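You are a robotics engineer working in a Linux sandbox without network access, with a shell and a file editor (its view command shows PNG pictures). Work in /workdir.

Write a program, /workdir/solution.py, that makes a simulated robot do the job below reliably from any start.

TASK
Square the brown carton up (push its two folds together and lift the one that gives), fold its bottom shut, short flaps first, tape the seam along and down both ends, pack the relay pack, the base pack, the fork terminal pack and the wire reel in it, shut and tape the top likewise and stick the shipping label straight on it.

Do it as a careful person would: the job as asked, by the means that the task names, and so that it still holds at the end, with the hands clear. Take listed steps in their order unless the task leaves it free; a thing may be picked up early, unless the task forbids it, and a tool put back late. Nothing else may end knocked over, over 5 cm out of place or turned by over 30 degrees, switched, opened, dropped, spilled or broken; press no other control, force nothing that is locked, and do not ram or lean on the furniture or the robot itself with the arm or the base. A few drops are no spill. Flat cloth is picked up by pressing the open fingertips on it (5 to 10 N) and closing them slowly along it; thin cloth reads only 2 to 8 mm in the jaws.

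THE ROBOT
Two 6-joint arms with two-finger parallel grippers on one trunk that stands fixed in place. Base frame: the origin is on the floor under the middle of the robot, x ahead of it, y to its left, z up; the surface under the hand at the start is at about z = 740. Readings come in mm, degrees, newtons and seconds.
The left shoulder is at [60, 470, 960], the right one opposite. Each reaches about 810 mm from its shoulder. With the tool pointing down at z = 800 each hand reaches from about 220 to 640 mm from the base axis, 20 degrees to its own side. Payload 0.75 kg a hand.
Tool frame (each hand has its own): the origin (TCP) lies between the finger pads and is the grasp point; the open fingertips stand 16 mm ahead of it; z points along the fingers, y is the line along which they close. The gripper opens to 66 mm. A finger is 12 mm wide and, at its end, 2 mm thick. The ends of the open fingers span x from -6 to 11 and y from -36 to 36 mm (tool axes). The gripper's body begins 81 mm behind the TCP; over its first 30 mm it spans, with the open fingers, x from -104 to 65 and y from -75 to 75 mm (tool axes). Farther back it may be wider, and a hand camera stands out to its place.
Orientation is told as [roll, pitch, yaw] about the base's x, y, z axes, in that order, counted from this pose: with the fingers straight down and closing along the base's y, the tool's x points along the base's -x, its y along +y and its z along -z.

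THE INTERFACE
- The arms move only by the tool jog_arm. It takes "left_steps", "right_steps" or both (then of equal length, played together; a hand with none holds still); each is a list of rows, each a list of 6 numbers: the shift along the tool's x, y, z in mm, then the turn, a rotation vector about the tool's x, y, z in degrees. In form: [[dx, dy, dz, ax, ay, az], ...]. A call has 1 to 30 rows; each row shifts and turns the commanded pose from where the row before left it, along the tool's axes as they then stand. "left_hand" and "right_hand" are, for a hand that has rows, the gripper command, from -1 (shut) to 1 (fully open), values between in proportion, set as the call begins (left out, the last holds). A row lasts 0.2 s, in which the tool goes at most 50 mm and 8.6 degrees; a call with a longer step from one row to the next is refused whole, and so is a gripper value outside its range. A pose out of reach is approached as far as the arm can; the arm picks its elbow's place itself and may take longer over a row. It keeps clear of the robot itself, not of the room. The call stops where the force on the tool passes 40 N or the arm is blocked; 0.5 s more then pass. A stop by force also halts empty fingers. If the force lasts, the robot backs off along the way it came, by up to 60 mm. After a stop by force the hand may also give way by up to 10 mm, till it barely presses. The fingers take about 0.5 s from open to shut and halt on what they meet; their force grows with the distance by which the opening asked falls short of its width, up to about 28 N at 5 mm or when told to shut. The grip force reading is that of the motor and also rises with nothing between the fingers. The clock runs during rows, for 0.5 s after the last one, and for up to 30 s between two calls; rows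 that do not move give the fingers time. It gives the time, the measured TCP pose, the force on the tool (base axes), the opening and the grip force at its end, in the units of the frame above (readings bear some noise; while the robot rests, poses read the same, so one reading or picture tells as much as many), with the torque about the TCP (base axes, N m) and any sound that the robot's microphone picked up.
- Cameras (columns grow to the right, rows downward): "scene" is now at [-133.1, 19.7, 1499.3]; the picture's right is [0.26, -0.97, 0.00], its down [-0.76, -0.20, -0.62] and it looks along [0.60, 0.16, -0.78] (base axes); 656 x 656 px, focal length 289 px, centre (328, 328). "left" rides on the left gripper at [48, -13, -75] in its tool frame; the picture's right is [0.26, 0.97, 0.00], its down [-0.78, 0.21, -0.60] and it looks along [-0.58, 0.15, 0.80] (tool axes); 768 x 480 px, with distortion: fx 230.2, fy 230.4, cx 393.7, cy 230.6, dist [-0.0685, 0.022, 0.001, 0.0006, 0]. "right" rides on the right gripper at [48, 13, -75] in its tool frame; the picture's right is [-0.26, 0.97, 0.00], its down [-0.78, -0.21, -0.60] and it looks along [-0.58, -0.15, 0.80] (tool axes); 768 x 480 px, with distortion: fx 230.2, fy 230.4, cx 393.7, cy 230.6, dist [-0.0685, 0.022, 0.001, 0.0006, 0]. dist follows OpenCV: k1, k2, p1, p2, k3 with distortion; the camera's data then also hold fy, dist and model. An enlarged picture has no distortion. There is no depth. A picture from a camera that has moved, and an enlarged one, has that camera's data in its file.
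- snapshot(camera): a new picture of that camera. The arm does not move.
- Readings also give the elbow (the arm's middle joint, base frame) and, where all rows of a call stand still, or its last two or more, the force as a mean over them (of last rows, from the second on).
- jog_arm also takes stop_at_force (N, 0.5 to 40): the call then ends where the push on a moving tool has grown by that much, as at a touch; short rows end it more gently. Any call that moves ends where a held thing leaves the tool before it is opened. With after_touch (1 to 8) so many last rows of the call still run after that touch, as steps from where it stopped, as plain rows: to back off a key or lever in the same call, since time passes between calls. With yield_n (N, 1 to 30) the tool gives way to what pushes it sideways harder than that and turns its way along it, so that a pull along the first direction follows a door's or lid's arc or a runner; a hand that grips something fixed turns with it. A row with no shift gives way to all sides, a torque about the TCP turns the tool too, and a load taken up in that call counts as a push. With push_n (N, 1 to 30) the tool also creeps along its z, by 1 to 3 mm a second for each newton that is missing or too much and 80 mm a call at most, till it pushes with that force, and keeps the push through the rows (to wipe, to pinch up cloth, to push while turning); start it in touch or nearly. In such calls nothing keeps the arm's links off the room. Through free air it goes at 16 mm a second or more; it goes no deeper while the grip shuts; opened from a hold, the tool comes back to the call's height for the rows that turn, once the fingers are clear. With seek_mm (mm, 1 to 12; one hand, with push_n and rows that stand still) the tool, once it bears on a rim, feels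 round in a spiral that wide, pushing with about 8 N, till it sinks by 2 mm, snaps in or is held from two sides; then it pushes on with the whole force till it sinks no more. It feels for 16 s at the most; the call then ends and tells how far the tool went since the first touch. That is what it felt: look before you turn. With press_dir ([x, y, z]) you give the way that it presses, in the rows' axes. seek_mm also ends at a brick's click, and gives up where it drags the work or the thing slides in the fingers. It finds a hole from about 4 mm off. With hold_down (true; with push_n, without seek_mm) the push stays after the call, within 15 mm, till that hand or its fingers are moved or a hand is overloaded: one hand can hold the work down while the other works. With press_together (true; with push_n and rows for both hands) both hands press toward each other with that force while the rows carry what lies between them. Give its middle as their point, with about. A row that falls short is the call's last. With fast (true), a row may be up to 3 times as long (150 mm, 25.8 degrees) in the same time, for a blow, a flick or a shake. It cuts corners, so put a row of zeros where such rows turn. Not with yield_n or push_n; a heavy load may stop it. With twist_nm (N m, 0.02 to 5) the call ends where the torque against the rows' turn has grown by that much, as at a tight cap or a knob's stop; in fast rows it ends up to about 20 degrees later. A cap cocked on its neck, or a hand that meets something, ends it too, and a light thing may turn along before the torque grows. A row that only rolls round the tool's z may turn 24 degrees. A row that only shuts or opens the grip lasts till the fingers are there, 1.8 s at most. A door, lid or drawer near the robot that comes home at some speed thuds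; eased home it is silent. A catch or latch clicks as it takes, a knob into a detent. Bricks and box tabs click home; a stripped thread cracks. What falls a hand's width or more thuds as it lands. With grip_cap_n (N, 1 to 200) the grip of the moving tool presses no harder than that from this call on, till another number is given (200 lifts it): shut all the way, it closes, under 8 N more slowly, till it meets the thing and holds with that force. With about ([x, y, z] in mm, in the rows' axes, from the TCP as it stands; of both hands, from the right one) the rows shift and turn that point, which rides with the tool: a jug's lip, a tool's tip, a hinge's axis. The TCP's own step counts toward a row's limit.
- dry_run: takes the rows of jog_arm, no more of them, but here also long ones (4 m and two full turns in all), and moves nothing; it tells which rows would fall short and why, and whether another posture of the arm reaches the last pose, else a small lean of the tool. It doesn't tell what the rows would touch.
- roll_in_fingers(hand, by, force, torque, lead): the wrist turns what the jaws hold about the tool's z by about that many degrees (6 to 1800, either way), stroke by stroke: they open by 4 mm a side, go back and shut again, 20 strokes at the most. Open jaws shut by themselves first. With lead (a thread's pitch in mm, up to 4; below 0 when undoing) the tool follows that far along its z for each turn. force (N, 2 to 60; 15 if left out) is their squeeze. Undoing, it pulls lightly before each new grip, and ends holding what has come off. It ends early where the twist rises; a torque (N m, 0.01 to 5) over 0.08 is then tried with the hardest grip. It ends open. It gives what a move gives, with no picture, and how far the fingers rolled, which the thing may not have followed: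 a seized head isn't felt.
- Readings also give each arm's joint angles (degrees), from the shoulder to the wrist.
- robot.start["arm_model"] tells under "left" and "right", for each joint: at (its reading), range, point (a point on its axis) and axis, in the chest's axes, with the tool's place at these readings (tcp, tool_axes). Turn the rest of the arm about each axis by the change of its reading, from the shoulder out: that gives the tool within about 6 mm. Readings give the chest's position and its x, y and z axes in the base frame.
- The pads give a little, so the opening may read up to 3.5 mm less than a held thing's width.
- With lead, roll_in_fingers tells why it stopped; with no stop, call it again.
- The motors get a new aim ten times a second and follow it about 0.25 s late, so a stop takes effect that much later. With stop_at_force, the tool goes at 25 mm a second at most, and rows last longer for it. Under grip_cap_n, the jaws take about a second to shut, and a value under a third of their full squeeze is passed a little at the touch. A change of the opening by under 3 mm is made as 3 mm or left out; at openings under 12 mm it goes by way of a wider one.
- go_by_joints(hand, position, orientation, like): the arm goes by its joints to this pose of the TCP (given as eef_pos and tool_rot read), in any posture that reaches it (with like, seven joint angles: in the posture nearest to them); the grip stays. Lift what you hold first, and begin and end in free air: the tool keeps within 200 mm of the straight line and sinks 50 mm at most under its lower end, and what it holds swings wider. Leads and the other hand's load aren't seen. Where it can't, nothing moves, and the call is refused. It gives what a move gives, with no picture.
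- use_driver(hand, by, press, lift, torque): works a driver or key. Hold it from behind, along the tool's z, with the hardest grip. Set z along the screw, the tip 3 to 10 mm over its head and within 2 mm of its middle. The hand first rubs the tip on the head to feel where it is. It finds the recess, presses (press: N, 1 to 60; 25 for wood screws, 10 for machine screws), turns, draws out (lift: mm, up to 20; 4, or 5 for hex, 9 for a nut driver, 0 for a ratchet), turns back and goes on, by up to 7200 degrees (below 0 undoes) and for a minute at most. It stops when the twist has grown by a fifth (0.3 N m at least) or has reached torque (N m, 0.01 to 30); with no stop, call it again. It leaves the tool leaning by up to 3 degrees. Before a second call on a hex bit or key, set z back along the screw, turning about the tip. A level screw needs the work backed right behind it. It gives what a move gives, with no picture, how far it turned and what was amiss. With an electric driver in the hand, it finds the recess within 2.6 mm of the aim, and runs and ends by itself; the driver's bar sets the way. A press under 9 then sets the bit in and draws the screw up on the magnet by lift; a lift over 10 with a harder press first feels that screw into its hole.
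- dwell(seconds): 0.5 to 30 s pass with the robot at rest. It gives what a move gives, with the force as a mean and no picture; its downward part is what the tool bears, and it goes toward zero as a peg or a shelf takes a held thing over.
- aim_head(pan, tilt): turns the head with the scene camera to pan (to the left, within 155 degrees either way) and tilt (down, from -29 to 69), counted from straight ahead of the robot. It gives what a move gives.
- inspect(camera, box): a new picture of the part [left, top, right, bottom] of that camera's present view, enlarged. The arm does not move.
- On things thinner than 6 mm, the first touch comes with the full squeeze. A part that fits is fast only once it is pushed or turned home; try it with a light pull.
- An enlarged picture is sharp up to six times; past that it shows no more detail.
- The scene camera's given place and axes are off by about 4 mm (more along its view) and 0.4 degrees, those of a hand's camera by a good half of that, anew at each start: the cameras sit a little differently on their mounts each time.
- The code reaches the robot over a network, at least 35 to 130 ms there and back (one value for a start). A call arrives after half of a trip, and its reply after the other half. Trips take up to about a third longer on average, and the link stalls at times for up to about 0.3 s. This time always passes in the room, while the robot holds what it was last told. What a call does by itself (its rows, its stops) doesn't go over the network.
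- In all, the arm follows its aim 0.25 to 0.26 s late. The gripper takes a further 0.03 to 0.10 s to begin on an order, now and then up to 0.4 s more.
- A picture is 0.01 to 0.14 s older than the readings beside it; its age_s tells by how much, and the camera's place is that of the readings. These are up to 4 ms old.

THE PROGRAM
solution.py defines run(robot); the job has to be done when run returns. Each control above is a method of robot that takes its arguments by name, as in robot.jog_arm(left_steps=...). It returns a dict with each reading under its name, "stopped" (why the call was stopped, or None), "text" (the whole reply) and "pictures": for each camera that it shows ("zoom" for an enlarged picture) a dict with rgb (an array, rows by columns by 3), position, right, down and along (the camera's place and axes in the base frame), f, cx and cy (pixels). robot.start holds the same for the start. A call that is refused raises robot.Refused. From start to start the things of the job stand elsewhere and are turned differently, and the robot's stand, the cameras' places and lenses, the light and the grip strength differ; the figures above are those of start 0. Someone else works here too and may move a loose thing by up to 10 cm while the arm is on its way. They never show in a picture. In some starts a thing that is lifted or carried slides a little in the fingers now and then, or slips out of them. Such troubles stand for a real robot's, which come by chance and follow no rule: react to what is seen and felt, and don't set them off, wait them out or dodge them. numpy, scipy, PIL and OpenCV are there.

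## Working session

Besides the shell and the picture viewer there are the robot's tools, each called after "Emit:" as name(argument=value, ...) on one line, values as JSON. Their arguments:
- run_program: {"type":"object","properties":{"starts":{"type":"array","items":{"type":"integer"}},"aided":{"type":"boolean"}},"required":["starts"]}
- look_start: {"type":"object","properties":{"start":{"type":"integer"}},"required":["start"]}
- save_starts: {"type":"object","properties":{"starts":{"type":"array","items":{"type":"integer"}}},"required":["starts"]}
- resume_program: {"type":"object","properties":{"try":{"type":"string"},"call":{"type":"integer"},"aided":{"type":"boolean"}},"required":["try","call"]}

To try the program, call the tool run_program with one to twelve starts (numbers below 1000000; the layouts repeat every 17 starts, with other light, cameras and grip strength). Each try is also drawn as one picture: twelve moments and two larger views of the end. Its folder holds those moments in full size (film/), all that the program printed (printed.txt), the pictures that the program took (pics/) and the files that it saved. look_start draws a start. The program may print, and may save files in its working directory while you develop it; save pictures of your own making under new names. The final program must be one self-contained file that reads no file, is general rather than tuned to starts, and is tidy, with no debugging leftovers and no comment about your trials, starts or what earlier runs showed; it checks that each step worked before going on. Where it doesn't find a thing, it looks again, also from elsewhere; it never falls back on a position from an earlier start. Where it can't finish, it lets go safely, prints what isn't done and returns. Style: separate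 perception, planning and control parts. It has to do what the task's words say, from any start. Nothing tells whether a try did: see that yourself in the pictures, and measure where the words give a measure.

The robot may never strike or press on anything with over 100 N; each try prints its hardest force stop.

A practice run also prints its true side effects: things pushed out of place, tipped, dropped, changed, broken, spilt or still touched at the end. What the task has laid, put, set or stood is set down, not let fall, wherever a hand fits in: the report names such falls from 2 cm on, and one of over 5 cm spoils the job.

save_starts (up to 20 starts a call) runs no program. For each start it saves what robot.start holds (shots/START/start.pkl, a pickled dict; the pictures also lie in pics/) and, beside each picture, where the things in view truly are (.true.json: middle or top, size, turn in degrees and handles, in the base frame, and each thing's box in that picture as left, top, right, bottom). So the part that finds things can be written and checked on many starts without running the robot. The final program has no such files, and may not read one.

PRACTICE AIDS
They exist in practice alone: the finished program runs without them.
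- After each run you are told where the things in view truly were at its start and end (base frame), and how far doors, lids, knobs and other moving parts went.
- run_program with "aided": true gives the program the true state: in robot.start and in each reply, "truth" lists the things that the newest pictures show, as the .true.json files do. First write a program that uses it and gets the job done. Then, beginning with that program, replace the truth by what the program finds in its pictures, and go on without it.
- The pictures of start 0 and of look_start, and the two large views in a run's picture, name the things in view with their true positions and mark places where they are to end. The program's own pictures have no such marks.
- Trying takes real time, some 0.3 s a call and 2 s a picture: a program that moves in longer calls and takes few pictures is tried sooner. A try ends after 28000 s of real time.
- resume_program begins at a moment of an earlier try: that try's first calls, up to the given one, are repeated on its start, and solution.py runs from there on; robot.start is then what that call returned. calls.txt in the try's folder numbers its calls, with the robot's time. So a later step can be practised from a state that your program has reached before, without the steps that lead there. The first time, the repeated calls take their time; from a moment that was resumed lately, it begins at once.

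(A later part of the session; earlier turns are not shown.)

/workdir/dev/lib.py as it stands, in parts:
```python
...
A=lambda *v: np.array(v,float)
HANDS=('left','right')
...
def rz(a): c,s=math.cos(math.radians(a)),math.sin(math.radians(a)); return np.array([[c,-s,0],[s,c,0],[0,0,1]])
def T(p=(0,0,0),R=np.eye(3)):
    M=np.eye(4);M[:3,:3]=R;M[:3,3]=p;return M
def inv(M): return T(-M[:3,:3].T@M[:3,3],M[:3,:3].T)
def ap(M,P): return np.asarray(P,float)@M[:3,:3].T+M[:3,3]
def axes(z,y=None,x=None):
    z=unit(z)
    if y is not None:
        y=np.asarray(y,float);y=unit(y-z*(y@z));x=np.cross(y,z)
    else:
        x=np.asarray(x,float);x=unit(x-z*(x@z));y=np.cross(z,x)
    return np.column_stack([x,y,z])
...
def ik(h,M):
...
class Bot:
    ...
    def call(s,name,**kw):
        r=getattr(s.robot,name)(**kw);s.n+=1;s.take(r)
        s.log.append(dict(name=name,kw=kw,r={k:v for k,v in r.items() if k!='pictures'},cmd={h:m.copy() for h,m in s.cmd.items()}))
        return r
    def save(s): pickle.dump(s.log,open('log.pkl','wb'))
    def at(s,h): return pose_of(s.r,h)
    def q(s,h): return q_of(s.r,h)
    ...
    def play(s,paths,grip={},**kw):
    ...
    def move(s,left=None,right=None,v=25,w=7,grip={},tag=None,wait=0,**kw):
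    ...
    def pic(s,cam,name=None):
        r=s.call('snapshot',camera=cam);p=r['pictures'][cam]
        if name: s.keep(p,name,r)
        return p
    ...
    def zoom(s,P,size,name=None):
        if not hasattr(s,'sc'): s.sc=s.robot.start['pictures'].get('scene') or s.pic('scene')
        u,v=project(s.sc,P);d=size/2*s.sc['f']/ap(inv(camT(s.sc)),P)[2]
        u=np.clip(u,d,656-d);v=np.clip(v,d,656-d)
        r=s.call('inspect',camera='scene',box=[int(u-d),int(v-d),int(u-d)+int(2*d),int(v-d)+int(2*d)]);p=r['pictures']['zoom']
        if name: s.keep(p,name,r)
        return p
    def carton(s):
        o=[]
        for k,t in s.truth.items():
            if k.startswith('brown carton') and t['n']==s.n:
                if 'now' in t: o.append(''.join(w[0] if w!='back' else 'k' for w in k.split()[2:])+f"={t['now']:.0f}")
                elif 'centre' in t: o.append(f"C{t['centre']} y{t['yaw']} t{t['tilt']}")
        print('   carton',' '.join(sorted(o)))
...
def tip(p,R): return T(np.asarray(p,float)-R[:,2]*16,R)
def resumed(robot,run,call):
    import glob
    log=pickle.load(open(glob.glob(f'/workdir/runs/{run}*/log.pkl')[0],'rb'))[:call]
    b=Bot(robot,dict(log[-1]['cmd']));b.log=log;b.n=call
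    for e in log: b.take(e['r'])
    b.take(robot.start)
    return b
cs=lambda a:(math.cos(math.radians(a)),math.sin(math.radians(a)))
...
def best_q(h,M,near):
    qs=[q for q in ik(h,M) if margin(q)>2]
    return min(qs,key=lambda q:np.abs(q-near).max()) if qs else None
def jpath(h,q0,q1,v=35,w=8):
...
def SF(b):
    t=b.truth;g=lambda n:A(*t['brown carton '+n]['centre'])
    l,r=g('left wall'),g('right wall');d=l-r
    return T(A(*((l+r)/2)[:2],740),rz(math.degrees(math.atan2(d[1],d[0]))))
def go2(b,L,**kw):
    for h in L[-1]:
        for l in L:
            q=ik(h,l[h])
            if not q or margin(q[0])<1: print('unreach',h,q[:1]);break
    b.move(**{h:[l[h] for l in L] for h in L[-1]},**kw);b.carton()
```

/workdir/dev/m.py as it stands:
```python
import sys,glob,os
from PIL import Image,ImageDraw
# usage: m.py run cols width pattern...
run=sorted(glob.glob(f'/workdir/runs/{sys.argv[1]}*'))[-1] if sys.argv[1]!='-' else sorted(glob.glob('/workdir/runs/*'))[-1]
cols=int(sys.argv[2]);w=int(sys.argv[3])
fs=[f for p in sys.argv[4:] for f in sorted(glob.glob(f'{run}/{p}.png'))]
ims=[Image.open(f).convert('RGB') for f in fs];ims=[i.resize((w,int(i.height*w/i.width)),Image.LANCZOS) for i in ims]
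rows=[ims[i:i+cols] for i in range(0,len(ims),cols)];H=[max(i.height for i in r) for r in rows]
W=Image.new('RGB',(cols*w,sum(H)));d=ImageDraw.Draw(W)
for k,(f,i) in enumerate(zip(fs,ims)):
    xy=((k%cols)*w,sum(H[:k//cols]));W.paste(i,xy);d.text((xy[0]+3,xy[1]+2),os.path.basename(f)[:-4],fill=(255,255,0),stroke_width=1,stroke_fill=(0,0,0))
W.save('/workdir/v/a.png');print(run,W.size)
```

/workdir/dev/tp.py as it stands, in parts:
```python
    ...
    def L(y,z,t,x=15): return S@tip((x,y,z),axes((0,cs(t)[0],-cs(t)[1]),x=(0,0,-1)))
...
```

Emit:
resume_program(try="051_start10", call=156, aided=true)

```text
start 10: the program ran to its end; ended at 380 s after 15 calls; force stops 1, the hardest at 44 N; side effects: none; picture: runs/052_start10/film.png
truly, at the start (base frame, mm): brown carton middle [475.0, -16.0, 742.0], turned -96.0 degrees; relay pack middle [403.0, 147.0, 759.0], turned -83.0 degrees; brown carton inside top [430.0, -11.0, 818.0], turned -96.0 degrees; base pack middle [348.0, 294.0, 757.0], turned -166.0 degrees; fork terminal pack middle [436.0, 254.0, 755.0], turned -13.0 degrees; wire reel middle [490.0, 353.0, 758.0], turned 61.0 degrees; shipping label middle [575.0, 216.0, 815.0], turned -96.0 degrees; brown carton front bottom flap middle [386.0, -6.0, 742.0], turned to 0.0 degrees (shut 90.0, open 0.0); brown carton left bottom flap middle [394.0, 28.0, 748.0], turned to 0.0 degrees (shut 90.0, open 0.0); brown carton back bottom flap middle [371.0, -156.0, 751.0], turned to 0.0 degrees (shut 90.0, open 0.0); brown carton left wall middle [479.0, 19.0, 748.0], turned to 2.0 degrees (shut 90.0, open 0.0); brown carton back wall middle [459.0, -165.0, 751.0], turned to 178.0 degrees (shut 90.0, open 0.0); label feeder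 middle [601.0, 214.0, 777.0], turned -96.0 degrees; brown carton left top flap middle [563.0, 10.0, 748.0], turned to 0.0 degrees (shut 90.0, open 0.0); brown carton front top flap middle [563.0, -25.0, 742.0], turned to 0.0 degrees (shut 90.0, open 0.0); brown carton back top flap middle [547.0, -174.0, 751.0], turned to 0.0 degrees (shut 90.0, open 0.0)
truly, at the end (base frame, mm): brown carton middle [407.0, -107.0, 792.0], turned 169.0 degrees; relay pack middle [410.0, 329.0, 759.0], turned -91.0 degrees; base pack middle [322.0, 367.0, 757.0], turned -130.0 degrees; fork terminal pack middle [440.0, 387.0, 755.0], turned -1.0 degrees; wire reel middle [490.0, 353.0, 758.0], turned 61.0 degrees; shipping label middle [576.0, 217.0, 815.0], turned -96.0 degrees; brown carton back top flap middle [435.0, 39.0, 881.0], turned to 7.5 degrees (shut 90.0, open 0.0); brown carton front top flap middle [407.0, -108.0, 881.0], turned to -1.1 degrees (shut 90.0, open 0.0); brown carton back wall middle [436.0, 44.0, 792.0], turned to 91.0 degrees (shut 90.0, open 0.0); brown carton right top flap middle [312.0, -10.0, 877.0], turned to -0.1 degrees (shut 90.0, open 0.0); brown carton left top flap middle [530.0, -54.0, 877.0], turned to 1.3 degrees (shut 90.0, open 0.0); brown carton right wall middle [312.0, -10.0, 792.0], turned to 89.0 degrees (shut 90.0, open 0.0); brown carton back bottom flap middle [428.0, 6.0, 742.0], turned to 90.3 degrees (shut 90.0, open 0.0); label feeder middle [602.0, 215.0, 777.0], turned -96.0 degrees; brown carton front bottom flap middle [415.0, -70.0, 742.0], turned to 90.2 degrees (shut 90.0, open 0.0); brown carton left wall middle [531.0, -54.0, 792.0], turned to 89.0 degrees (shut 90.0, open 0.0)
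truly, parts that move: brown carton front bottom flap turns from 90 (shut) to 0 (open) degrees: 0 at the start, 0 to 90.3 on the way, 90.2 at the end; brown carton left bottom flap turns from 90 (shut) to 0 (open) degrees: 0 at the start, 0 to 90.8 on the way, 90 at the end; brown carton back bottom flap turns from 90 (shut) to 0 (open) degrees: 0 at the start, 0 to 90.4 on the way, 90.3 at the end; brown carton left wall turns from 90 (shut) to 0 (open) degrees: 2 at the start, 2 to 89.1 on the way, 89 at the end; brown carton back wall turns from 90 (shut) to 0 (open) degrees: 178 at the start, 90.9 to 178 on the way, 91 at the end; brown carton left top flap turns from 90 (shut) to 0 (open) degrees: 0 at the start, 0 to 1.4 on the way, 1.3 at the end; brown carton front top flap turns from 90 (shut) to 0 (open) degrees: 0 at the start, -1.1 to 0.7 on the way, -1.1 at the end; brown carton back top flap turns from 90 (shut) to 0 (open) degrees: 0 at the start, 0 to 7.6 on the way, 7.5 at the end
#158 pre t355 l p[464.1  65.5 855.8] e[ -0.7   5.5 -12.2] re[1.4 1.1 0.5] F[-12.3   4.6   6.1] o66.0
#158 pre t355 r p[ 362.  -180.4  859.7] e[-2.2  1.6 -8.3] re[-0.7  1.4 -0.4] F[-2.8 -1.6  6.4] o66.0
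   carton C[384.0, -131.0, 866.0] y-23.0 t90 fbf=90 ftf=1 kbf=90 kw=91 lbf=91 ltf=1 lw=89
#160 sq t358 l p[471.1  40.7 856.6] e[ 28.2  33.4 -11.4] re[0.8 0.8 3.6] F[-9.3 21.   6.9] o66.0
#160 sq t358 r p[ 392.  -141.2  859.5] e[  5.9 -11.9  -8.5] re[-0.4  1.1 -2. ] F[-10.2 -20.7   9.9] o66.0
   carton C[401.0, -124.0, 866.0] y-24.0 t90 fbf=90 ftf=-1 kbf=90 kw=91 lbf=91 ltf=1 lw=89 rbf=91 rw=89
#162 up t362 l p[445.5  64.5 949. ] e[ 32.7  31.6 -26. ] re[1.6 1.5 4.1] F[12.1 12.1 -6.9] o66.0
#162 up t362 r p[ 404.3 -130.3  951.8] e[ 17.1 -17.4 -23.2] re[-1.4  2.5 -3.9] F[ -1.8 -15.   -6.8] o65.8
   carton C[407.0, -112.0, 958.0] y-13.0 t90 fbf=90 ftf=-1 kbf=90 kw=91 lbf=90 ltf=1 lw=89 rbf=91 rw=89
#164 90 t365 l p[445.   61.5 963.7] e[ 32.2  28.6 -11.3] re[-0.   1.2  4.9] F[ 3.  11.7  0.2] o66.0
#164 90 t365 r p[ 402.9 -130.5  950.2] e[ 15.7 -17.6 -24.8] re[-2.3  1.9 -3.2] F[  0.2 -14.6  -7.7] o66.0
   carton C[413.0, -114.0, 959.0] y-115.0 t92 fbf=90 ftf=-1 kbf=90 ktf=8 kw=91 lbf=90 ltf=1 lw=89
#166 180 t369 l p[447.2  64.8 960.2] e[ 34.4  31.9 -14.8] re[1.  1.  4.9] F[ 5.8 15.4 -1.4] o65.8
#166 180 t369 r p[ 401.3 -130.1  951.6] e[ 14.1 -17.2 -23.4] re[-2.   1.8 -2.8] F[  0.1 -15.8  -7.3] o65.8
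   carton C[414.0, -111.0, 953.0] y173.0 t93 fbf=90 ftf=-1 kbf=90 ktf=8 kw=91 lbf=90 lw=89 rbf=90 rw=89
  ! 168 ['stopped in row 22 (right hand): the force on the tool passed its limit at 44 N (the readings are from after the stop); the commanded pose is now the measured one']
#168 down t374 l p[456.9  71.1 827.1] e[0. 0. 0.] re[0. 0. 0.] F[ 5.5 -3.2 -1.6] o66.0
#168 down t374 r p[ 398.7 -127.7  826. ] e[0. 0. 0.] re[0. 0. 0.] F[0.9 0.8 0.2] o66.0
   carton C[410.0, -108.0, 820.0] y169.0 t95 fbf=90 ftf=-1 kbf=90 ktf=8 kw=91 lbf=90 ltf=1 lw=89 rtf=-0 rw=89
#170 off t380 l p[425.2 139.  955.3] e[-6.6 -1.3 -9.9] re[ 0.   1.  -0.8] F[-1.2 -0.4 -6.2] o66.0
#170 off t380 r p[ 362.6 -222.1  957.9] e[-5.6 -1.8 -7.3] re[0.2 0.5 0.2] F[ 0.3  0.6 -6.2] o66.0
   carton C[407.0, -107.0, 792.0] y169.0 t90 fbf=90 ftf=-1 kbf=90 ktf=8 kw=91 ltf=1 lw=89 rtf=-0 rw=89
   carton C[407.0, -107.0, 792.0] y169.0 t90 fbf=90 ftf=-1 kbf=90 ktf=8 kw=91 ltf=1 lw=89 rtf=-0 rw=89
171
```

```bash
cd /workdir; python3 dev/m.py - 4 400 'a?'
```

```text
/workdir/runs/052_start10 (1600, 800)
```

View /workdir/v/a.png

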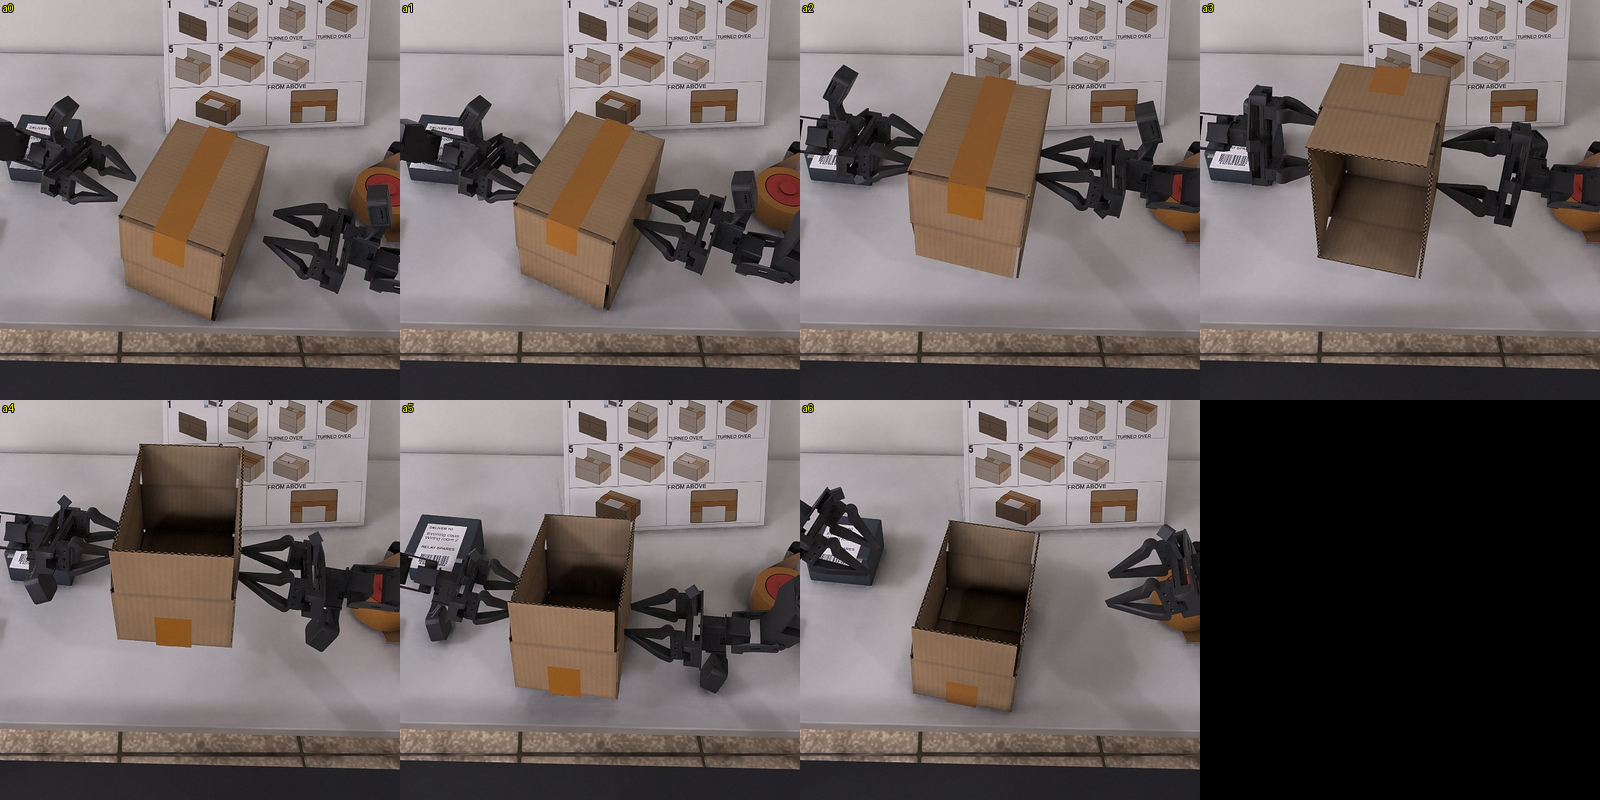

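```bash
cd /workdir; cat >> dev/lib.py <<'E'
def BF(b):
    S=SF(b);return S if S[0,0]>0 else S@T(R=rz(180))
E
cat > solution.py <<'E'
import sys; sys.path.insert(0,'/workdir/dev')
from tp import *
def run(robot):
    b=resumed(robot,'052',171)
    try:
        go=lambda L,**kw:go2(b,L,**kw)
        B=BF(b)
        def two(y,z,t): return {h:B@tip((0,s*y,z),axes((0,-s*cs(t)[1],-cs(t)[0]),x=(0,-s,0))) for h,s in (('left',1),('right',-1))}
        def arc(a,r,t): return two(77+r*cs(a)[1],108+r*cs(a)[0],t)
        pre=two(70,240,20)
        b.play({h:jpath(h,best_q(h,b.cmd[h],b.q(h)),ik(h,pre[h])[0]) for h in HANDS},grip={'left':66,'right':66})
        go([two(55,210,20),two(55,160,20)],v=15,tag='pre');b.zoom(A(400,-60,880),600,'a0')
        go([arc(a,52,20-a*.1) for a in range(0,61,15)],v=8);go([arc(a,52,20-a*.1) for a in range(75,121,15)],v=8,tag='out');b.zoom(A(400,-60,880),600,'a1')
        up=[arc(a,52,15) for a in (90,60,30,15)]
        go(up,v=12)
        for i in range(3):
            go([arc(a,52,20-a*.1) for a in range(45,121,15)],v=10);go(up,v=12)
        go([arc(a,52,20-a*.1) for a in range(45,121,15)],v=10);b.call('dwell',seconds=20);go(up,v=12)
        go([two(150,300,20)]);b.zoom(A(400,-60,880),600,'a2');print(b.n)
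        b.pic('scene')
        for k in ('relay pack','base pack','fork terminal pack','wire reel'): print(b.truth[k])
    finally: b.save()
E
```

```text
(no output)
```

Emit:
resume_program(try="052_start10", call=171, aided=true)

```text
start 10: the program ran to its end; ended at 439 s after 20 calls; force stops 1, the hardest at 44 N; side effects: none; picture: runs/053_start10/film.png
truly, at the start (base frame, mm): brown carton middle [475.0, -16.0, 742.0], turned -96.0 degrees; relay pack middle [403.0, 147.0, 759.0], turned -83.0 degrees; brown carton inside top [430.0, -11.0, 818.0], turned -96.0 degrees; base pack middle [348.0, 294.0, 757.0], turned -166.0 degrees; fork terminal pack middle [436.0, 254.0, 755.0], turned -13.0 degrees; wire reel middle [490.0, 353.0, 758.0], turned 61.0 degrees; shipping label middle [575.0, 216.0, 815.0], turned -96.0 degrees; brown carton front bottom flap middle [386.0, -6.0, 742.0], turned to 0.0 degrees (shut 90.0, open 0.0); brown carton left bottom flap middle [394.0, 28.0, 748.0], turned to 0.0 degrees (shut 90.0, open 0.0); brown carton back bottom flap middle [371.0, -156.0, 751.0], turned to 0.0 degrees (shut 90.0, open 0.0); brown carton left wall middle [479.0, 19.0, 748.0], turned to 2.0 degrees (shut 90.0, open 0.0); brown carton back wall middle [459.0, -165.0, 751.0], turned to 178.0 degrees (shut 90.0, open 0.0); label feeder middle [601.0, 214.0, 777.0], turned -96.0 degrees; brown carton left top flap middle [563.0, 10.0, 748.0], turned to 0.0 degrees (shut 90.0, open 0.0); brown carton front top flap middle [563.0, -25.0, 742.0], turned to 0.0 degrees (shut 90.0, open 0.0); brown carton back top flap middle [547.0, -174.0, 751.0], turned to 0.0 degrees (shut 90.0, open 0.0)
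truly, at the end (base frame, mm): brown carton middle [405.0, -107.0, 792.0], turned 168.0 degrees; relay pack middle [410.0, 329.0, 759.0], turned -91.0 degrees; brown carton inside top [421.0, -31.0, 748.0], turned 168.0 degrees; base pack middle [322.0, 367.0, 757.0], turned -130.0 degrees; fork terminal pack middle [440.0, 387.0, 755.0], turned -1.0 degrees; wire reel middle [490.0, 353.0, 758.0], turned 61.0 degrees; shipping label middle [576.0, 217.0, 815.0], turned -96.0 degrees; brown carton back top flap middle [442.0, 79.0, 858.0], turned to -66.7 degrees (shut 90.0, open 0.0); brown carton front top flap middle [397.0, -142.0, 856.0], turned to -69.8 degrees (shut 90.0, open 0.0); brown carton right top flap middle [310.0, -8.0, 877.0], turned to -0.1 degrees (shut 90.0, open 0.0); brown carton left top flap middle [528.0, -54.0, 877.0], turned to 1.3 degrees (shut 90.0, open 0.0); brown carton back wall middle [435.0, 44.0, 792.0], turned to 91.0 degrees (shut 90.0, open 0.0); brown carton right wall middle [311.0, -8.0, 792.0], turned to 89.0 degrees (shut 90.0, open 0.0); brown carton left wall middle [529.0, -55.0, 792.0], turned to 89.0 degrees (shut 90.0, open 0.0); brown carton back bottom flap middle [427.0, 7.0, 742.0], turned to 90.2 degrees (shut 90.0, open 0.0); label feeder middle [602.0, 215.0, 777.0], turned -96.0 degrees
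truly, parts that move: brown carton front bottom flap turns from 90 (shut) to 0 (open) degrees: 0 at the start, 0 to 90.3 on the way, 90.1 at the end; brown carton left bottom flap turns from 90 (shut) to 0 (open) degrees: 0 at the start, 0 to 90.7 on the way, 89.9 at the end; brown carton back bottom flap turns from 90 (shut) to 0 (open) degrees: 0 at the start, 0 to 90.4 on the way, 90.2 at the end; brown carton left wall turns from 90 (shut) to 0 (open) degrees: 2 at the start, 2 to 89.1 on the way, 89 at the end; brown carton back wall turns from 90 (shut) to 0 (open) degrees: 178 at the start, 90.9 to 178 on the way, 91 at the end; brown carton left top flap turns from 90 (shut) to 0 (open) degrees: 0 at the start, 0 to 1.4 on the way, 1.3 at the end; brown carton front top flap turns from 90 (shut) to 0 (open) degrees: 0 at the start, -116.6 to 0.7 on the way, -69.8 at the end; brown carton back top flap turns from 90 (shut) to 0 (open) degrees: 0 at the start, -113 to 10.6 on the way, -66.7 at the end
#173 pre t383 l p[432.   25.6 928.3] e[-1.4 -1.7 13.3] re[-1.3 -0.7  0.3] F[ 5.9 -7.9 11.1] o66.0
#173 pre t383 r p[411.9 -93.6 921.7] e[ 2.3 -2.3  6.7] re[ 0.8 -0.7 -0.5] F[0.8 1.7 5.2] o66.0
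   carton C[407.0, -107.0, 792.0] y169.0 t90 fbf=90 ftf=-1 kbf=90 ktf=11 kw=91 lbf=90 ltf=1 lw=89 rtf=-0 rw=89
   carton C[402.0, -110.0, 792.0] y167.0 t90 fbf=90 ftf=-52 kbf=90 ktf=-40 kw=91 lbf=90 ltf=1 lw=89 rtf=-0 rw=89
#177 out t389 l p[441.1  86.9 848.3] e[-4.9 -2.9 10.5] re[-1.1 -0.2 -0.4] F[-10.1   8.7   7.2] o66.0
#177 out t389 r p[ 395.3 -153.7  844.8] e[-1.7  0.1  7. ] re[ 0.9 -0.8  0.4] F[-6.7 -5.9  7.8] o65.5
   carton C[404.0, -110.0, 792.0] y167.0 t90 fbf=90 ftf=-115 kbf=90 ktf=-110 kw=91 lbf=90 ltf=1 lw=89 rtf=-0 rw=89
   carton C[404.0, -109.0, 792.0] y167.0 t90 fbf=90 ftf=-59 kbf=90 ktf=-57 kw=91 lbf=90 ltf=1 lw=89 rtf=-0 rw=89
   carton C[405.0, -109.0, 792.0] y167.0 t90 fbf=90 ftf=-116 kbf=90 ktf=-111 kw=91 lbf=90 ltf=1 lw=89 rtf=-0 rw=89
   carton C[404.0, -109.0, 792.0] y167.0 t90 fbf=90 ftf=-62 kbf=90 ktf=-59 kw=91 lbf=90 ltf=1 lw=89 rtf=-0 rw=89
   carton C[407.0, -108.0, 792.0] y167.0 t90 fbf=90 ftf=-113 kbf=90 ktf=-113 kw=91 lbf=90 ltf=1 lw=89 rtf=-0 rw=89
   carton C[405.0, -108.0, 792.0] y168.0 t90 fbf=90 ftf=-63 kbf=90 ktf=-61 kw=91 lbf=90 ltf=1 lw=89 rtf=-0 rw=89
   carton C[406.0, -108.0, 792.0] y167.0 t90 fbf=90 ftf=-114 kbf=90 ktf=-112 kw=91 lbf=90 ltf=1 lw=89 rtf=-0 rw=89
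   carton C[405.0, -108.0, 792.0] y168.0 t90 fbf=90 ftf=-64 kbf=90 ktf=-63 kw=91 lbf=90 ltf=1 lw=89 rtf=-0 rw=89
   carton C[407.0, -107.0, 792.0] y167.0 t90 fbf=90 ftf=-116 kbf=90 ktf=-111 kw=91 lbf=90 ltf=1 lw=89 rtf=-0 rw=89
   carton C[405.0, -107.0, 792.0] y168.0 t90 fbf=90 ftf=-70 kbf=90 ktf=-67 kw=91 lbf=90 ltf=1 lw=89 rtf=-0 rw=89
   carton C[405.0, -107.0, 792.0] y168.0 t90 fbf=90 ftf=-70 kbf=90 ktf=-67 kw=91 ltf=1 lw=89 rtf=-0 rw=89
190
{'name': 'relay pack', 'centre': [410.0, 329.0, 759.0], 'size': [50.0, 90.0, 38.0], 'yaw': -91.0, 'tilt': 0, 'foot_top_z': [740.0, 778.0], 'n': 191}
{'name': 'base pack', 'centre': [322.0, 367.0, 757.0], 'size': [52.0, 82.0, 34.0], 'yaw': -130.0, 'tilt': 0, 'foot_top_z': [740.0, 774.0], 'n': 191}
{'name': 'fork terminal pack', 'centre': [440.0, 387.0, 755.0], 'size': [46.0, 66.0, 30.0], 'yaw': -1.0, 'tilt': 0, 'foot_top_z': [740.0, 770.0], 'n': 191}
{'name': 'wire reel', 'centre': [490.0, 353.0, 758.0], 'size': [56.0, 56.0, 36.0], 'yaw': 61.0, 'tilt': 0, 'foot_top_z': [740.0, 776.0], 'n': 191}
```

```bash
cd /workdir; python3 dev/m.py - 3 520 'a?'
```

```text
/workdir/runs/053_start10 (1560, 520)
```

View /workdir/v/a.png

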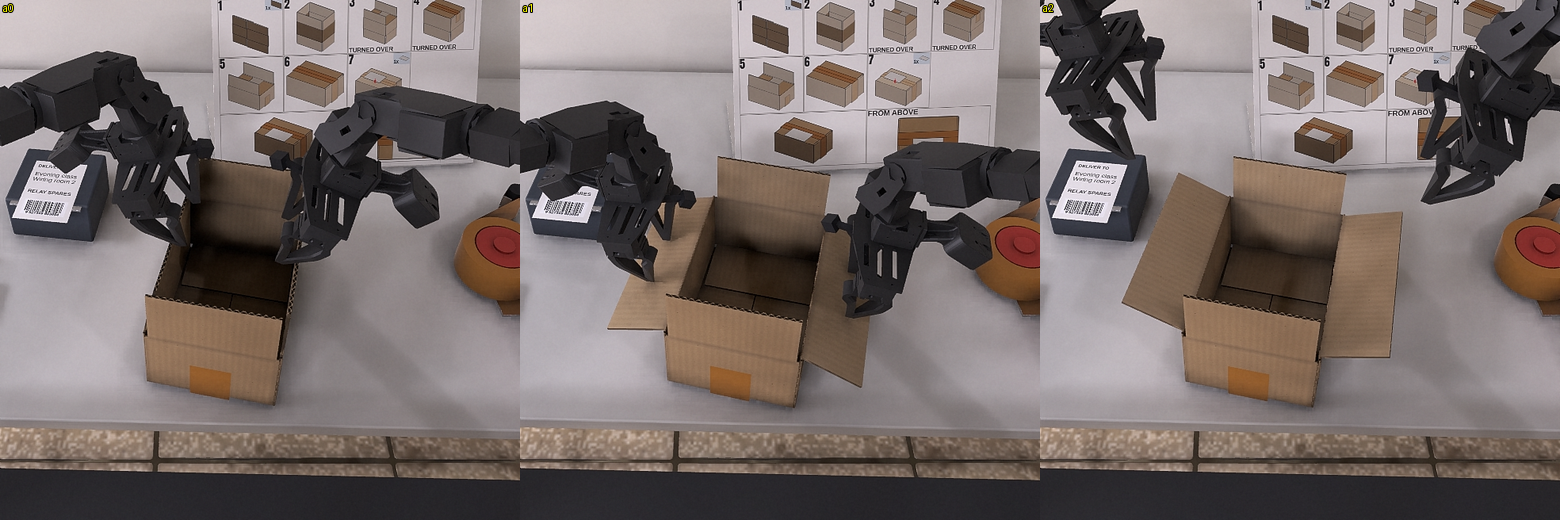

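```bash
cd /workdir
cat > solution.py <<'E'
import sys; sys.path.insert(0,'/workdir/dev')
from tp import *
def run(robot):
    b=resumed(robot,'053',190)
    try:
        def go(L,**kw):
            b.move(**{h:[l[h] for l in L] for h in L[-1]},**kw);return [b.truth[f'brown carton {h} top flap']['now'] for h in ('front','back')]
        B=BF(b)
        def two(y,z,t): return {h:B@tip((0,s*y,z),axes((0,-s*cs(t)[1],-cs(t)[0]),x=(0,-s,0))) for h,s in (('left',1),('right',-1))}
        def arc(a,r,t): return two(77+r*cs(a)[1],108+r*cs(a)[0],t)
        up=[arc(a,52,15) for a in (90,60,30,15)]
        go([arc(15,52,15)])
        for n in (1,1,2,4):
            a=go([arc(a,52,20-a*.1) for a in range(45,121,15)],v=10)
            for i in range(n): b.call('dwell',seconds=30)
            print(n,a,[b.truth[f'brown carton {h} top flap']['now'] for h in ('front','back')],go(up,v=12))
        b.call('dwell',seconds=30);b.carton()
    finally: b.save()
E
```

```text
(no output)
```

Emit:
resume_program(try="053_start10", call=190, aided=true)

```text
start 10: the program ran to its end; ended at 739 s after 18 calls; force stops 0; side effects: none; picture: runs/054_start10/film.png
truly, at the start (base frame, mm): brown carton middle [475.0, -16.0, 742.0], turned -96.0 degrees; relay pack middle [403.0, 147.0, 759.0], turned -83.0 degrees; brown carton inside top [430.0, -11.0, 818.0], turned -96.0 degrees; base pack middle [348.0, 294.0, 757.0], turned -166.0 degrees; fork terminal pack middle [436.0, 254.0, 755.0], turned -13.0 degrees; wire reel middle [490.0, 353.0, 758.0], turned 61.0 degrees; shipping label middle [575.0, 216.0, 815.0], turned -96.0 degrees; brown carton front bottom flap middle [386.0, -6.0, 742.0], turned to 0.0 degrees (shut 90.0, open 0.0); brown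 carton left bottom flap middle [394.0, 28.0, 748.0], turned to 0.0 degrees (shut 90.0, open 0.0); brown carton back bottom flap middle [371.0, -156.0, 751.0], turned to 0.0 degrees (shut 90.0, open 0.0); brown carton left wall middle [479.0, 19.0, 748.0], turned to 2.0 degrees (shut 90.0, open 0.0); brown carton back wall middle [459.0, -165.0, 751.0], turned to 178.0 degrees (shut 90.0, open 0.0); label feeder middle [601.0, 214.0, 777.0], turned -96.0 degrees; brown carton left top flap middle [563.0, 10.0, 748.0], turned to 0.0 degrees (shut 90.0, open 0.0); brown carton front top flap middle [563.0, -25.0, 742.0], turned to 0.0 degrees (shut 90.0, open 0.0); brown carton back top flap middle [547.0, -174.0, 751.0], turned to 0.0 degrees (shut 90.0, open 0.0)
truly, at the end (base frame, mm): brown carton middle [405.0, -101.0, 792.0], turned 167.0 degrees; relay pack middle [410.0, 329.0, 759.0], turned -91.0 degrees; brown carton inside top [422.0, -26.0, 748.0], turned 167.0 degrees; base pack middle [322.0, 367.0, 757.0], turned -130.0 degrees; fork terminal pack middle [440.0, 387.0, 755.0], turned -1.0 degrees; wire reel middle [490.0, 353.0, 758.0], turned 61.0 degrees; shipping label middle [576.0, 217.0, 815.0], turned -96.0 degrees; brown carton front top flap middle [397.0, -136.0, 856.0], turned to -69.9 degrees (shut 90.0, open 0.0); brown carton back top flap middle [444.0, 85.0, 856.0], turned to -70.5 degrees (shut 90.0, open 0.0); brown carton back wall middle [436.0, 49.0, 792.0], turned to 91.0 degrees (shut 90.0, open 0.0); brown carton right top flap middle [312.0, -2.0, 877.0], turned to -0.1 degrees (shut 90.0, open 0.0); brown carton left top flap middle [529.0, -50.0, 877.0], turned to 1.2 degrees (shut 90.0, open 0.0); brown carton back bottom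 flap middle [428.0, 12.0, 742.0], turned to 90.0 degrees (shut 90.0, open 0.0); brown carton front bottom flap middle [414.0, -64.0, 742.0], turned to 90.0 degrees (shut 90.0, open 0.0); brown carton right wall middle [312.0, -1.0, 792.0], turned to 89.0 degrees (shut 90.0, open 0.0); brown carton left wall middle [530.0, -50.0, 792.0], turned to 89.0 degrees (shut 90.0, open 0.0)
truly, parts that move: brown carton front bottom flap turns from 90 (shut) to 0 (open) degrees: 0 at the start, 0 to 90.2 on the way, 90 at the end; brown carton left bottom flap turns from 90 (shut) to 0 (open) degrees: 0 at the start, 0 to 90 on the way, 89.7 at the end; brown carton back bottom flap turns from 90 (shut) to 0 (open) degrees: 0 at the start, 0 to 90.3 on the way, 90 at the end; brown carton left wall turns from 90 (shut) to 0 (open) degrees: 2 at the start, 2 to 89 on the way, 89 at the end; brown carton back wall turns from 90 (shut) to 0 (open) degrees: 178 at the start, 91 to 178 on the way, 91 at the end; brown carton left top flap turns from 90 (shut) to 0 (open) degrees: 0 at the start, 0 to 1.3 on the way, 1.2 at the end; brown carton front top flap turns from 90 (shut) to 0 (open) degrees: 0 at the start, -116.6 to 0 on the way, -69.9 at the end; brown carton back top flap turns from 90 (shut) to 0 (open) degrees: 0 at the start, -117.4 to 10.6 on the way, -70.5 at the end
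1 [-114.1, -112.8] [-115.7, -114.8] [-69.9, -68.9]
1 [-111.7, -113.8] [-113.9, -115.2] [-69.8, -69.0]
2 [-112.4, -113.0] [-115.0, -115.7] [-69.9, -69.0]
4 [-111.6, -113.0] [-114.4, -117.4] [-69.9, -70.5]
   carton C[405.0, -101.0, 792.0] y167.0 t90 fbf=90 ftf=-70 kbf=90 ktf=-70 kw=91 lbf=90 ltf=1 lw=89 rtf=-0 rw=89
```

View /workdir/v/lay.png

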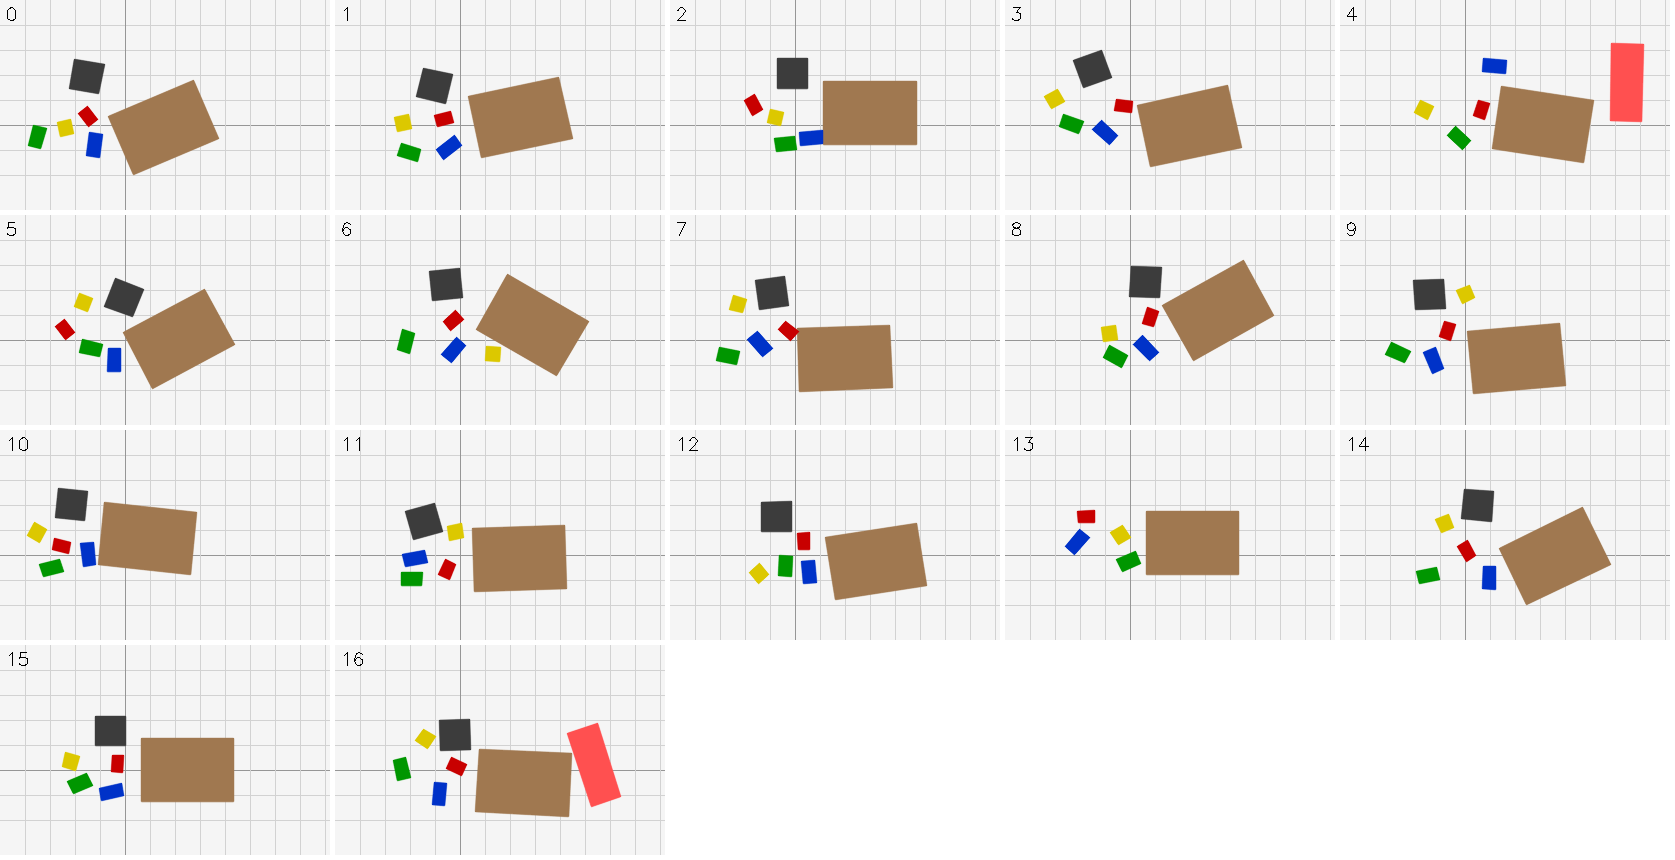

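```bash
cd /workdir; cat > solution.py <<'E'
import sys; sys.path.insert(0,'/workdir/dev')
from tp import *
def run(robot):
    b=resumed(robot,'051',156)
    try:
        B=BF(b);t=b.truth['shipping label'];print(t,b.truth['label feeder'])
        L=T(t['centre'],rz(t['yaw']+90))
        def st(tag): t=b.truth['shipping label'];print(tag,t['centre'],t['size'],t['yaw'],t['tilt'],t['foot_top_z'],t['n']==b.n,b.r['left_opening'])
        def R(a,s=1): return axes((cs(a)[0],0,-cs(a)[1]),x=(0,s,0))
        for s in (1,-1): print(ik('left',L@T((-54,0,0),R(25,s))))
        b.zoom(t['centre'],260,'a0')
        M=L@T((-110,0,70),R(25))
        b.play({'left':jpath('left',best_q('left',b.cmd['left'],b.q('left')),best_q('left',T((0,0,80))@M,b.q('left')))},grip={'left':40})
        b.move(left=[M,L@T((-100,0,8),R(25))],v=10,tag='pre');b.pic('left','h0')
        b.move(left=L@T((-56,0,8),R(25)),v=6,tag='in');b.pic('left','h1');b.zoom(t['centre'],300,'a1');print(b.n)
        b.move(grip={'left':0},wait=5,grip_cap_n=10);st('shut');b.pic('left','h2')
        b.move(left=L@T((-70,0,45),R(25)),v=4,tag='lift');st('lift');b.pic('left','h3');b.zoom(t['centre'],300,'a2')
        b.move(left=L@T((-110,0,120),R(25)),v=6,tag='lift');st('lift');b.pic('left','h4');b.zoom(t['centre'],400,'a3');print(b.n)
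    finally: b.save()
E
```

```text
(no output)
```

Emit:
resume_program(try="051_start10", call=156, aided=true)

```text
start 10: the program ran to its end; ended at 371 s after 15 calls; force stops 0; side effects: spares label is still touched; picture: runs/055_start10/film.png
truly, at the start (base frame, mm): brown carton middle [475.0, -16.0, 742.0], turned -96.0 degrees; relay pack middle [403.0, 147.0, 759.0], turned -83.0 degrees; brown carton inside top [430.0, -11.0, 818.0], turned -96.0 degrees; base pack middle [348.0, 294.0, 757.0], turned -166.0 degrees; fork terminal pack middle [436.0, 254.0, 755.0], turned -13.0 degrees; wire reel middle [490.0, 353.0, 758.0], turned 61.0 degrees; shipping label middle [575.0, 216.0, 815.0], turned -96.0 degrees; brown carton front bottom flap middle [386.0, -6.0, 742.0], turned to 0.0 degrees (shut 90.0, open 0.0); brown carton left bottom flap middle [394.0, 28.0, 748.0], turned to 0.0 degrees (shut 90.0, open 0.0); brown carton back bottom flap middle [371.0, -156.0, 751.0], turned to 0.0 degrees (shut 90.0, open 0.0); brown carton left wall middle [479.0, 19.0, 748.0], turned to 2.0 degrees (shut 90.0, open 0.0); brown carton back wall middle [459.0, -165.0, 751.0], turned to 178.0 degrees (shut 90.0, open 0.0); label feeder middle [601.0, 214.0, 777.0], turned -96.0 degrees; brown carton left top flap middle [563.0, 10.0, 748.0], turned to 0.0 degrees (shut 90.0, open 0.0); brown carton front top flap middle [563.0, -25.0, 742.0], turned to 0.0 degrees (shut 90.0, open 0.0); brown carton back top flap middle [547.0, -174.0, 751.0], turned to 0.0 degrees (shut 90.0, open 0.0)
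truly, at the end (base frame, mm): brown carton middle [384.0, -131.0, 866.0], turned -23.0 degrees; relay pack middle [410.0, 329.0, 759.0], turned -91.0 degrees; brown carton inside top [413.0, -60.0, 911.0], turned -23.0 degrees; base pack middle [322.0, 367.0, 757.0], turned -130.0 degrees; fork terminal pack middle [440.0, 387.0, 755.0], turned -1.0 degrees; wire reel middle [490.0, 353.0, 758.0], turned 61.0 degrees; shipping label middle [517.0, 227.0, 887.0], turned -96.0 degrees; label feeder middle [602.0, 215.0, 777.0], turned -96.0 degrees; brown carton back wall middle [445.0, 10.0, 866.0], turned to 90.9 degrees (shut 90.0, open 0.0); red tape gun middle [472.0, -415.0, 769.0], turned 4.0 degrees; brown carton back bottom flap middle [430.0, -25.0, 916.0], turned to 90.4 degrees (shut 90.0, open 0.0); brown carton back top flap middle [443.0, 4.0, 777.0], turned to 8.3 degrees (shut 90.0, open 0.0); brown carton left bottom flap middle [346.0, -33.0, 912.0], turned to 90.7 degrees (shut 90.0, open 0.0); brown carton left wall middle [311.0, -18.0, 866.0], turned to 89.1 degrees (shut 90.0, open 0.0); brown carton left top flap middle [312.0, -18.0, 781.0], turned to 1.4 degrees (shut 90.0, open 0.0); brown carton front bottom flap middle [398.0, -96.0, 917.0], turned to 90.3 degrees (shut 90.0, open 0.0)
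truly, parts that move: brown carton front bottom flap turns from 90 (shut) to 0 (open) degrees: 0 at the start, 0 to 90.3 on the way, 90.3 at the end; brown carton left bottom flap turns from 90 (shut) to 0 (open) degrees: 0 at the start, 0 to 90.7 on the way, 90.7 at the end; brown carton back bottom flap turns from 90 (shut) to 0 (open) degrees: 0 at the start, 0 to 90.4 on the way, 90.4 at the end; brown carton left wall turns from 90 (shut) to 0 (open) degrees: 2 at the start, 2 to 89.1 on the way, 89.1 at the end; brown carton back wall turns from 90 (shut) to 0 (open) degrees: 178 at the start, 90.9 to 178 on the way, 90.9 at the end; brown carton left top flap turns from 90 (shut) to 0 (open) degrees: 0 at the start, 0 to 1.4 on the way, 1.4 at the end; brown carton front top flap turns from 90 (shut) to 0 (open) degrees: 0 at the start, 0 to 0.7 on the way, 0.7 at the end; brown carton back top flap turns from 90 (shut) to 0 (open) degrees: 0 at the start, 0 to 8.3 on the way, 8.3 at the end
{'name': 'shipping label', 'centre': [576.0, 217.0, 815.0], 'size': [76.0, 114.0, 0.0], 'yaw': -96.0, 'tilt': 0, 'foot_top_z': [814.0, 816.0], 'n': 156} {'name': 'label feeder', 'centre': [602.0, 215.0, 777.0], 'size': [120.0, 118.0, 75.0], 'yaw': -96.0, 'tilt': 0, 'foot_top_z': [740.0, 815.0], 'n': 156}
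[array([  39. ,   36.4,  116.4, -134.4,   43.7,   68.9]), array([  39. ,   36.4,  116.4,   45.6,  -43.7, -111.1])]
[array([  39. ,   36.4,  116.4, -134.4,   43.7, -111.1]), array([ 39. ,  36.4, 116.4,  45.6, -43.7,  68.9])]
#159 pre t356 l p[469.4 230.5 814.4] e[-7.1  3.  -8.6] re[1.  1.1 0. ] F[-5.2  3.9  5.2] o40.5
#161 in t359 l p[514.1 225.9 814.7] e[-6.2  3.  -8.3] re[0.5 1.  0.2] F[-6.2  4.4  4.4] o40.5
163
shut [576.0, 217.0, 815.0] [76.0, 114.0, 0.0] -96.0 0 [815.0, 816.0] True 5.3
#166 lift t366 l p[505.5 229.3 843.8] e[ -0.9   5.  -16.2] re[0.8 1.1 0.6] F[ 5.5 -4.2 -7.1] o0.0
lift [563.0, 222.0, 829.0] [76.0, 114.0, 0.0] -96.0 12 [815.0, 842.0] True 0.0
#169 lift t371 l p[468.  232.5 921.9] e[  1.4   4.  -13.1] re[0.9 1.  0.6] F[ 6.6 -4.8 -5.7] o0.0
lift [517.0, 227.0, 887.0] [76.0, 114.0, 0.0] -96.0 39 [853.0, 921.0] True 0.0
171
```

```bash
cd /workdir; python3 dev/m.py - 4 420 'a?' 'h[1-4]'
```

```text
/workdir/runs/055_start10 (1680, 682)
```

View /workdir/v/a.png

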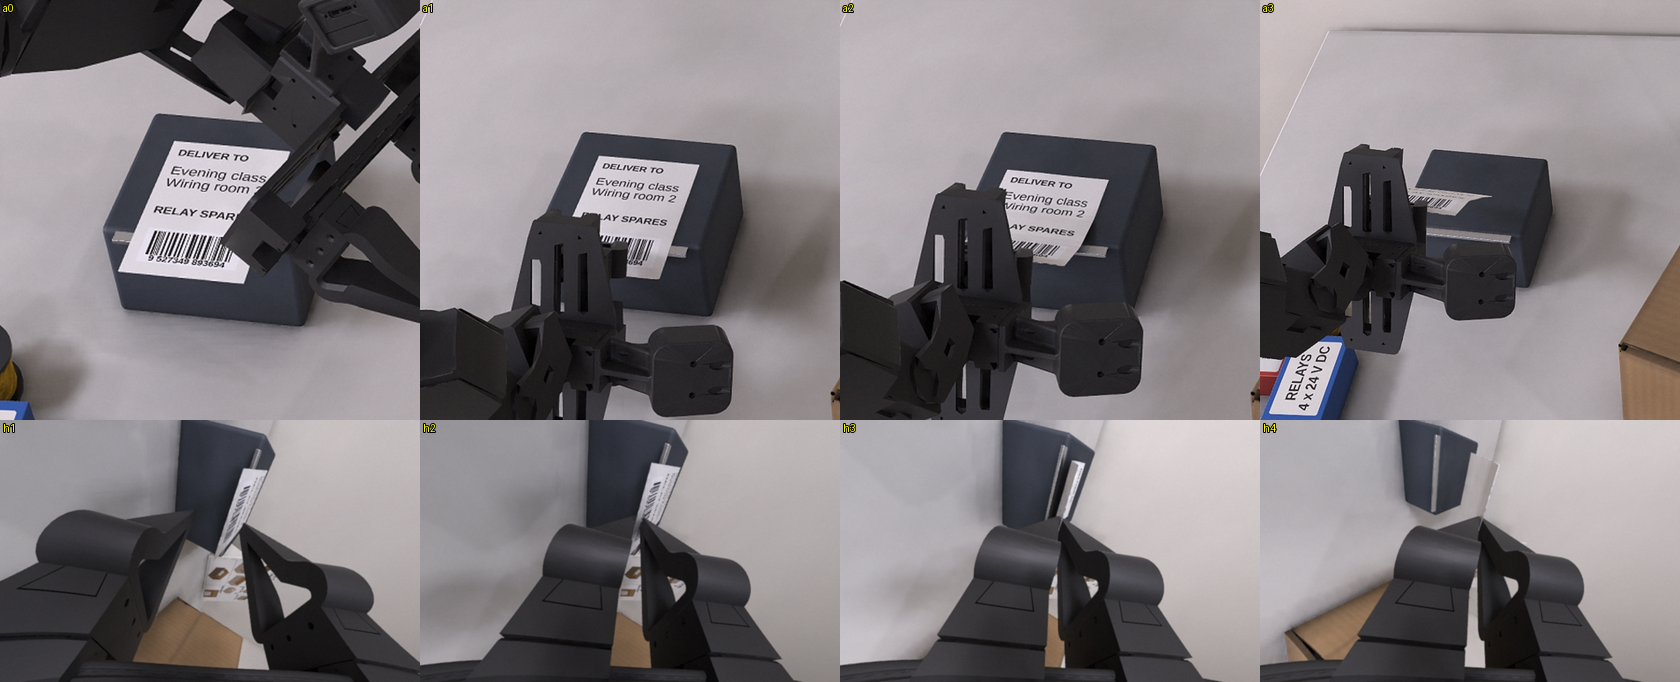

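```bash
cd /workdir; cat > solution.py <<'E'
import sys; sys.path.insert(0,'/workdir/dev')
from tp import *
def run(robot):
    b=resumed(robot,'055',171)
    try:
        B=BF(b)
        def st(tag): t=b.truth['shipping label'];print(tag,ap(inv(B),t['centre']),t['yaw'],t['tilt'],t['foot_top_z'],t['n']==b.n,b.r['left_opening'],ap(inv(B),b.at('left')[:3,3]))
        def R(a,s=1): return axes((cs(a)[0],0,-cs(a)[1]),x=(0,s,0))
        P=lambda x,z,a=25:B@T((x,38,178+z),R(a))
        c=ap(B,(0,30,180))
        b.move(left=[T((-60,0,150))@b.cmd['left'],P(-30,120)],v=15);st('above');b.zoom(c,400,'a0')
        for i,(x,z) in enumerate(((-30,75),(-36,55),(-44,35),(-47,18))):
            b.move(left=P(x,z),v=4);st(z)
        b.zoom(c,400,'a1');b.pic('left','h1');print(b.n)
        b.move(grip={'left':8},wait=4);st('open');b.pic('left','h2')
        b.move(left=P(-85,35),v=4);st('back');b.zoom(c,400,'a2');b.pic('left','h3')
        b.move(left=[P(-110,100),T((0,200,0))@P(-110,150)],v=10);st('away');b.zoom(c,400,'a3');print(b.n)
    finally: b.save()
E
```

```text
(no output)
```

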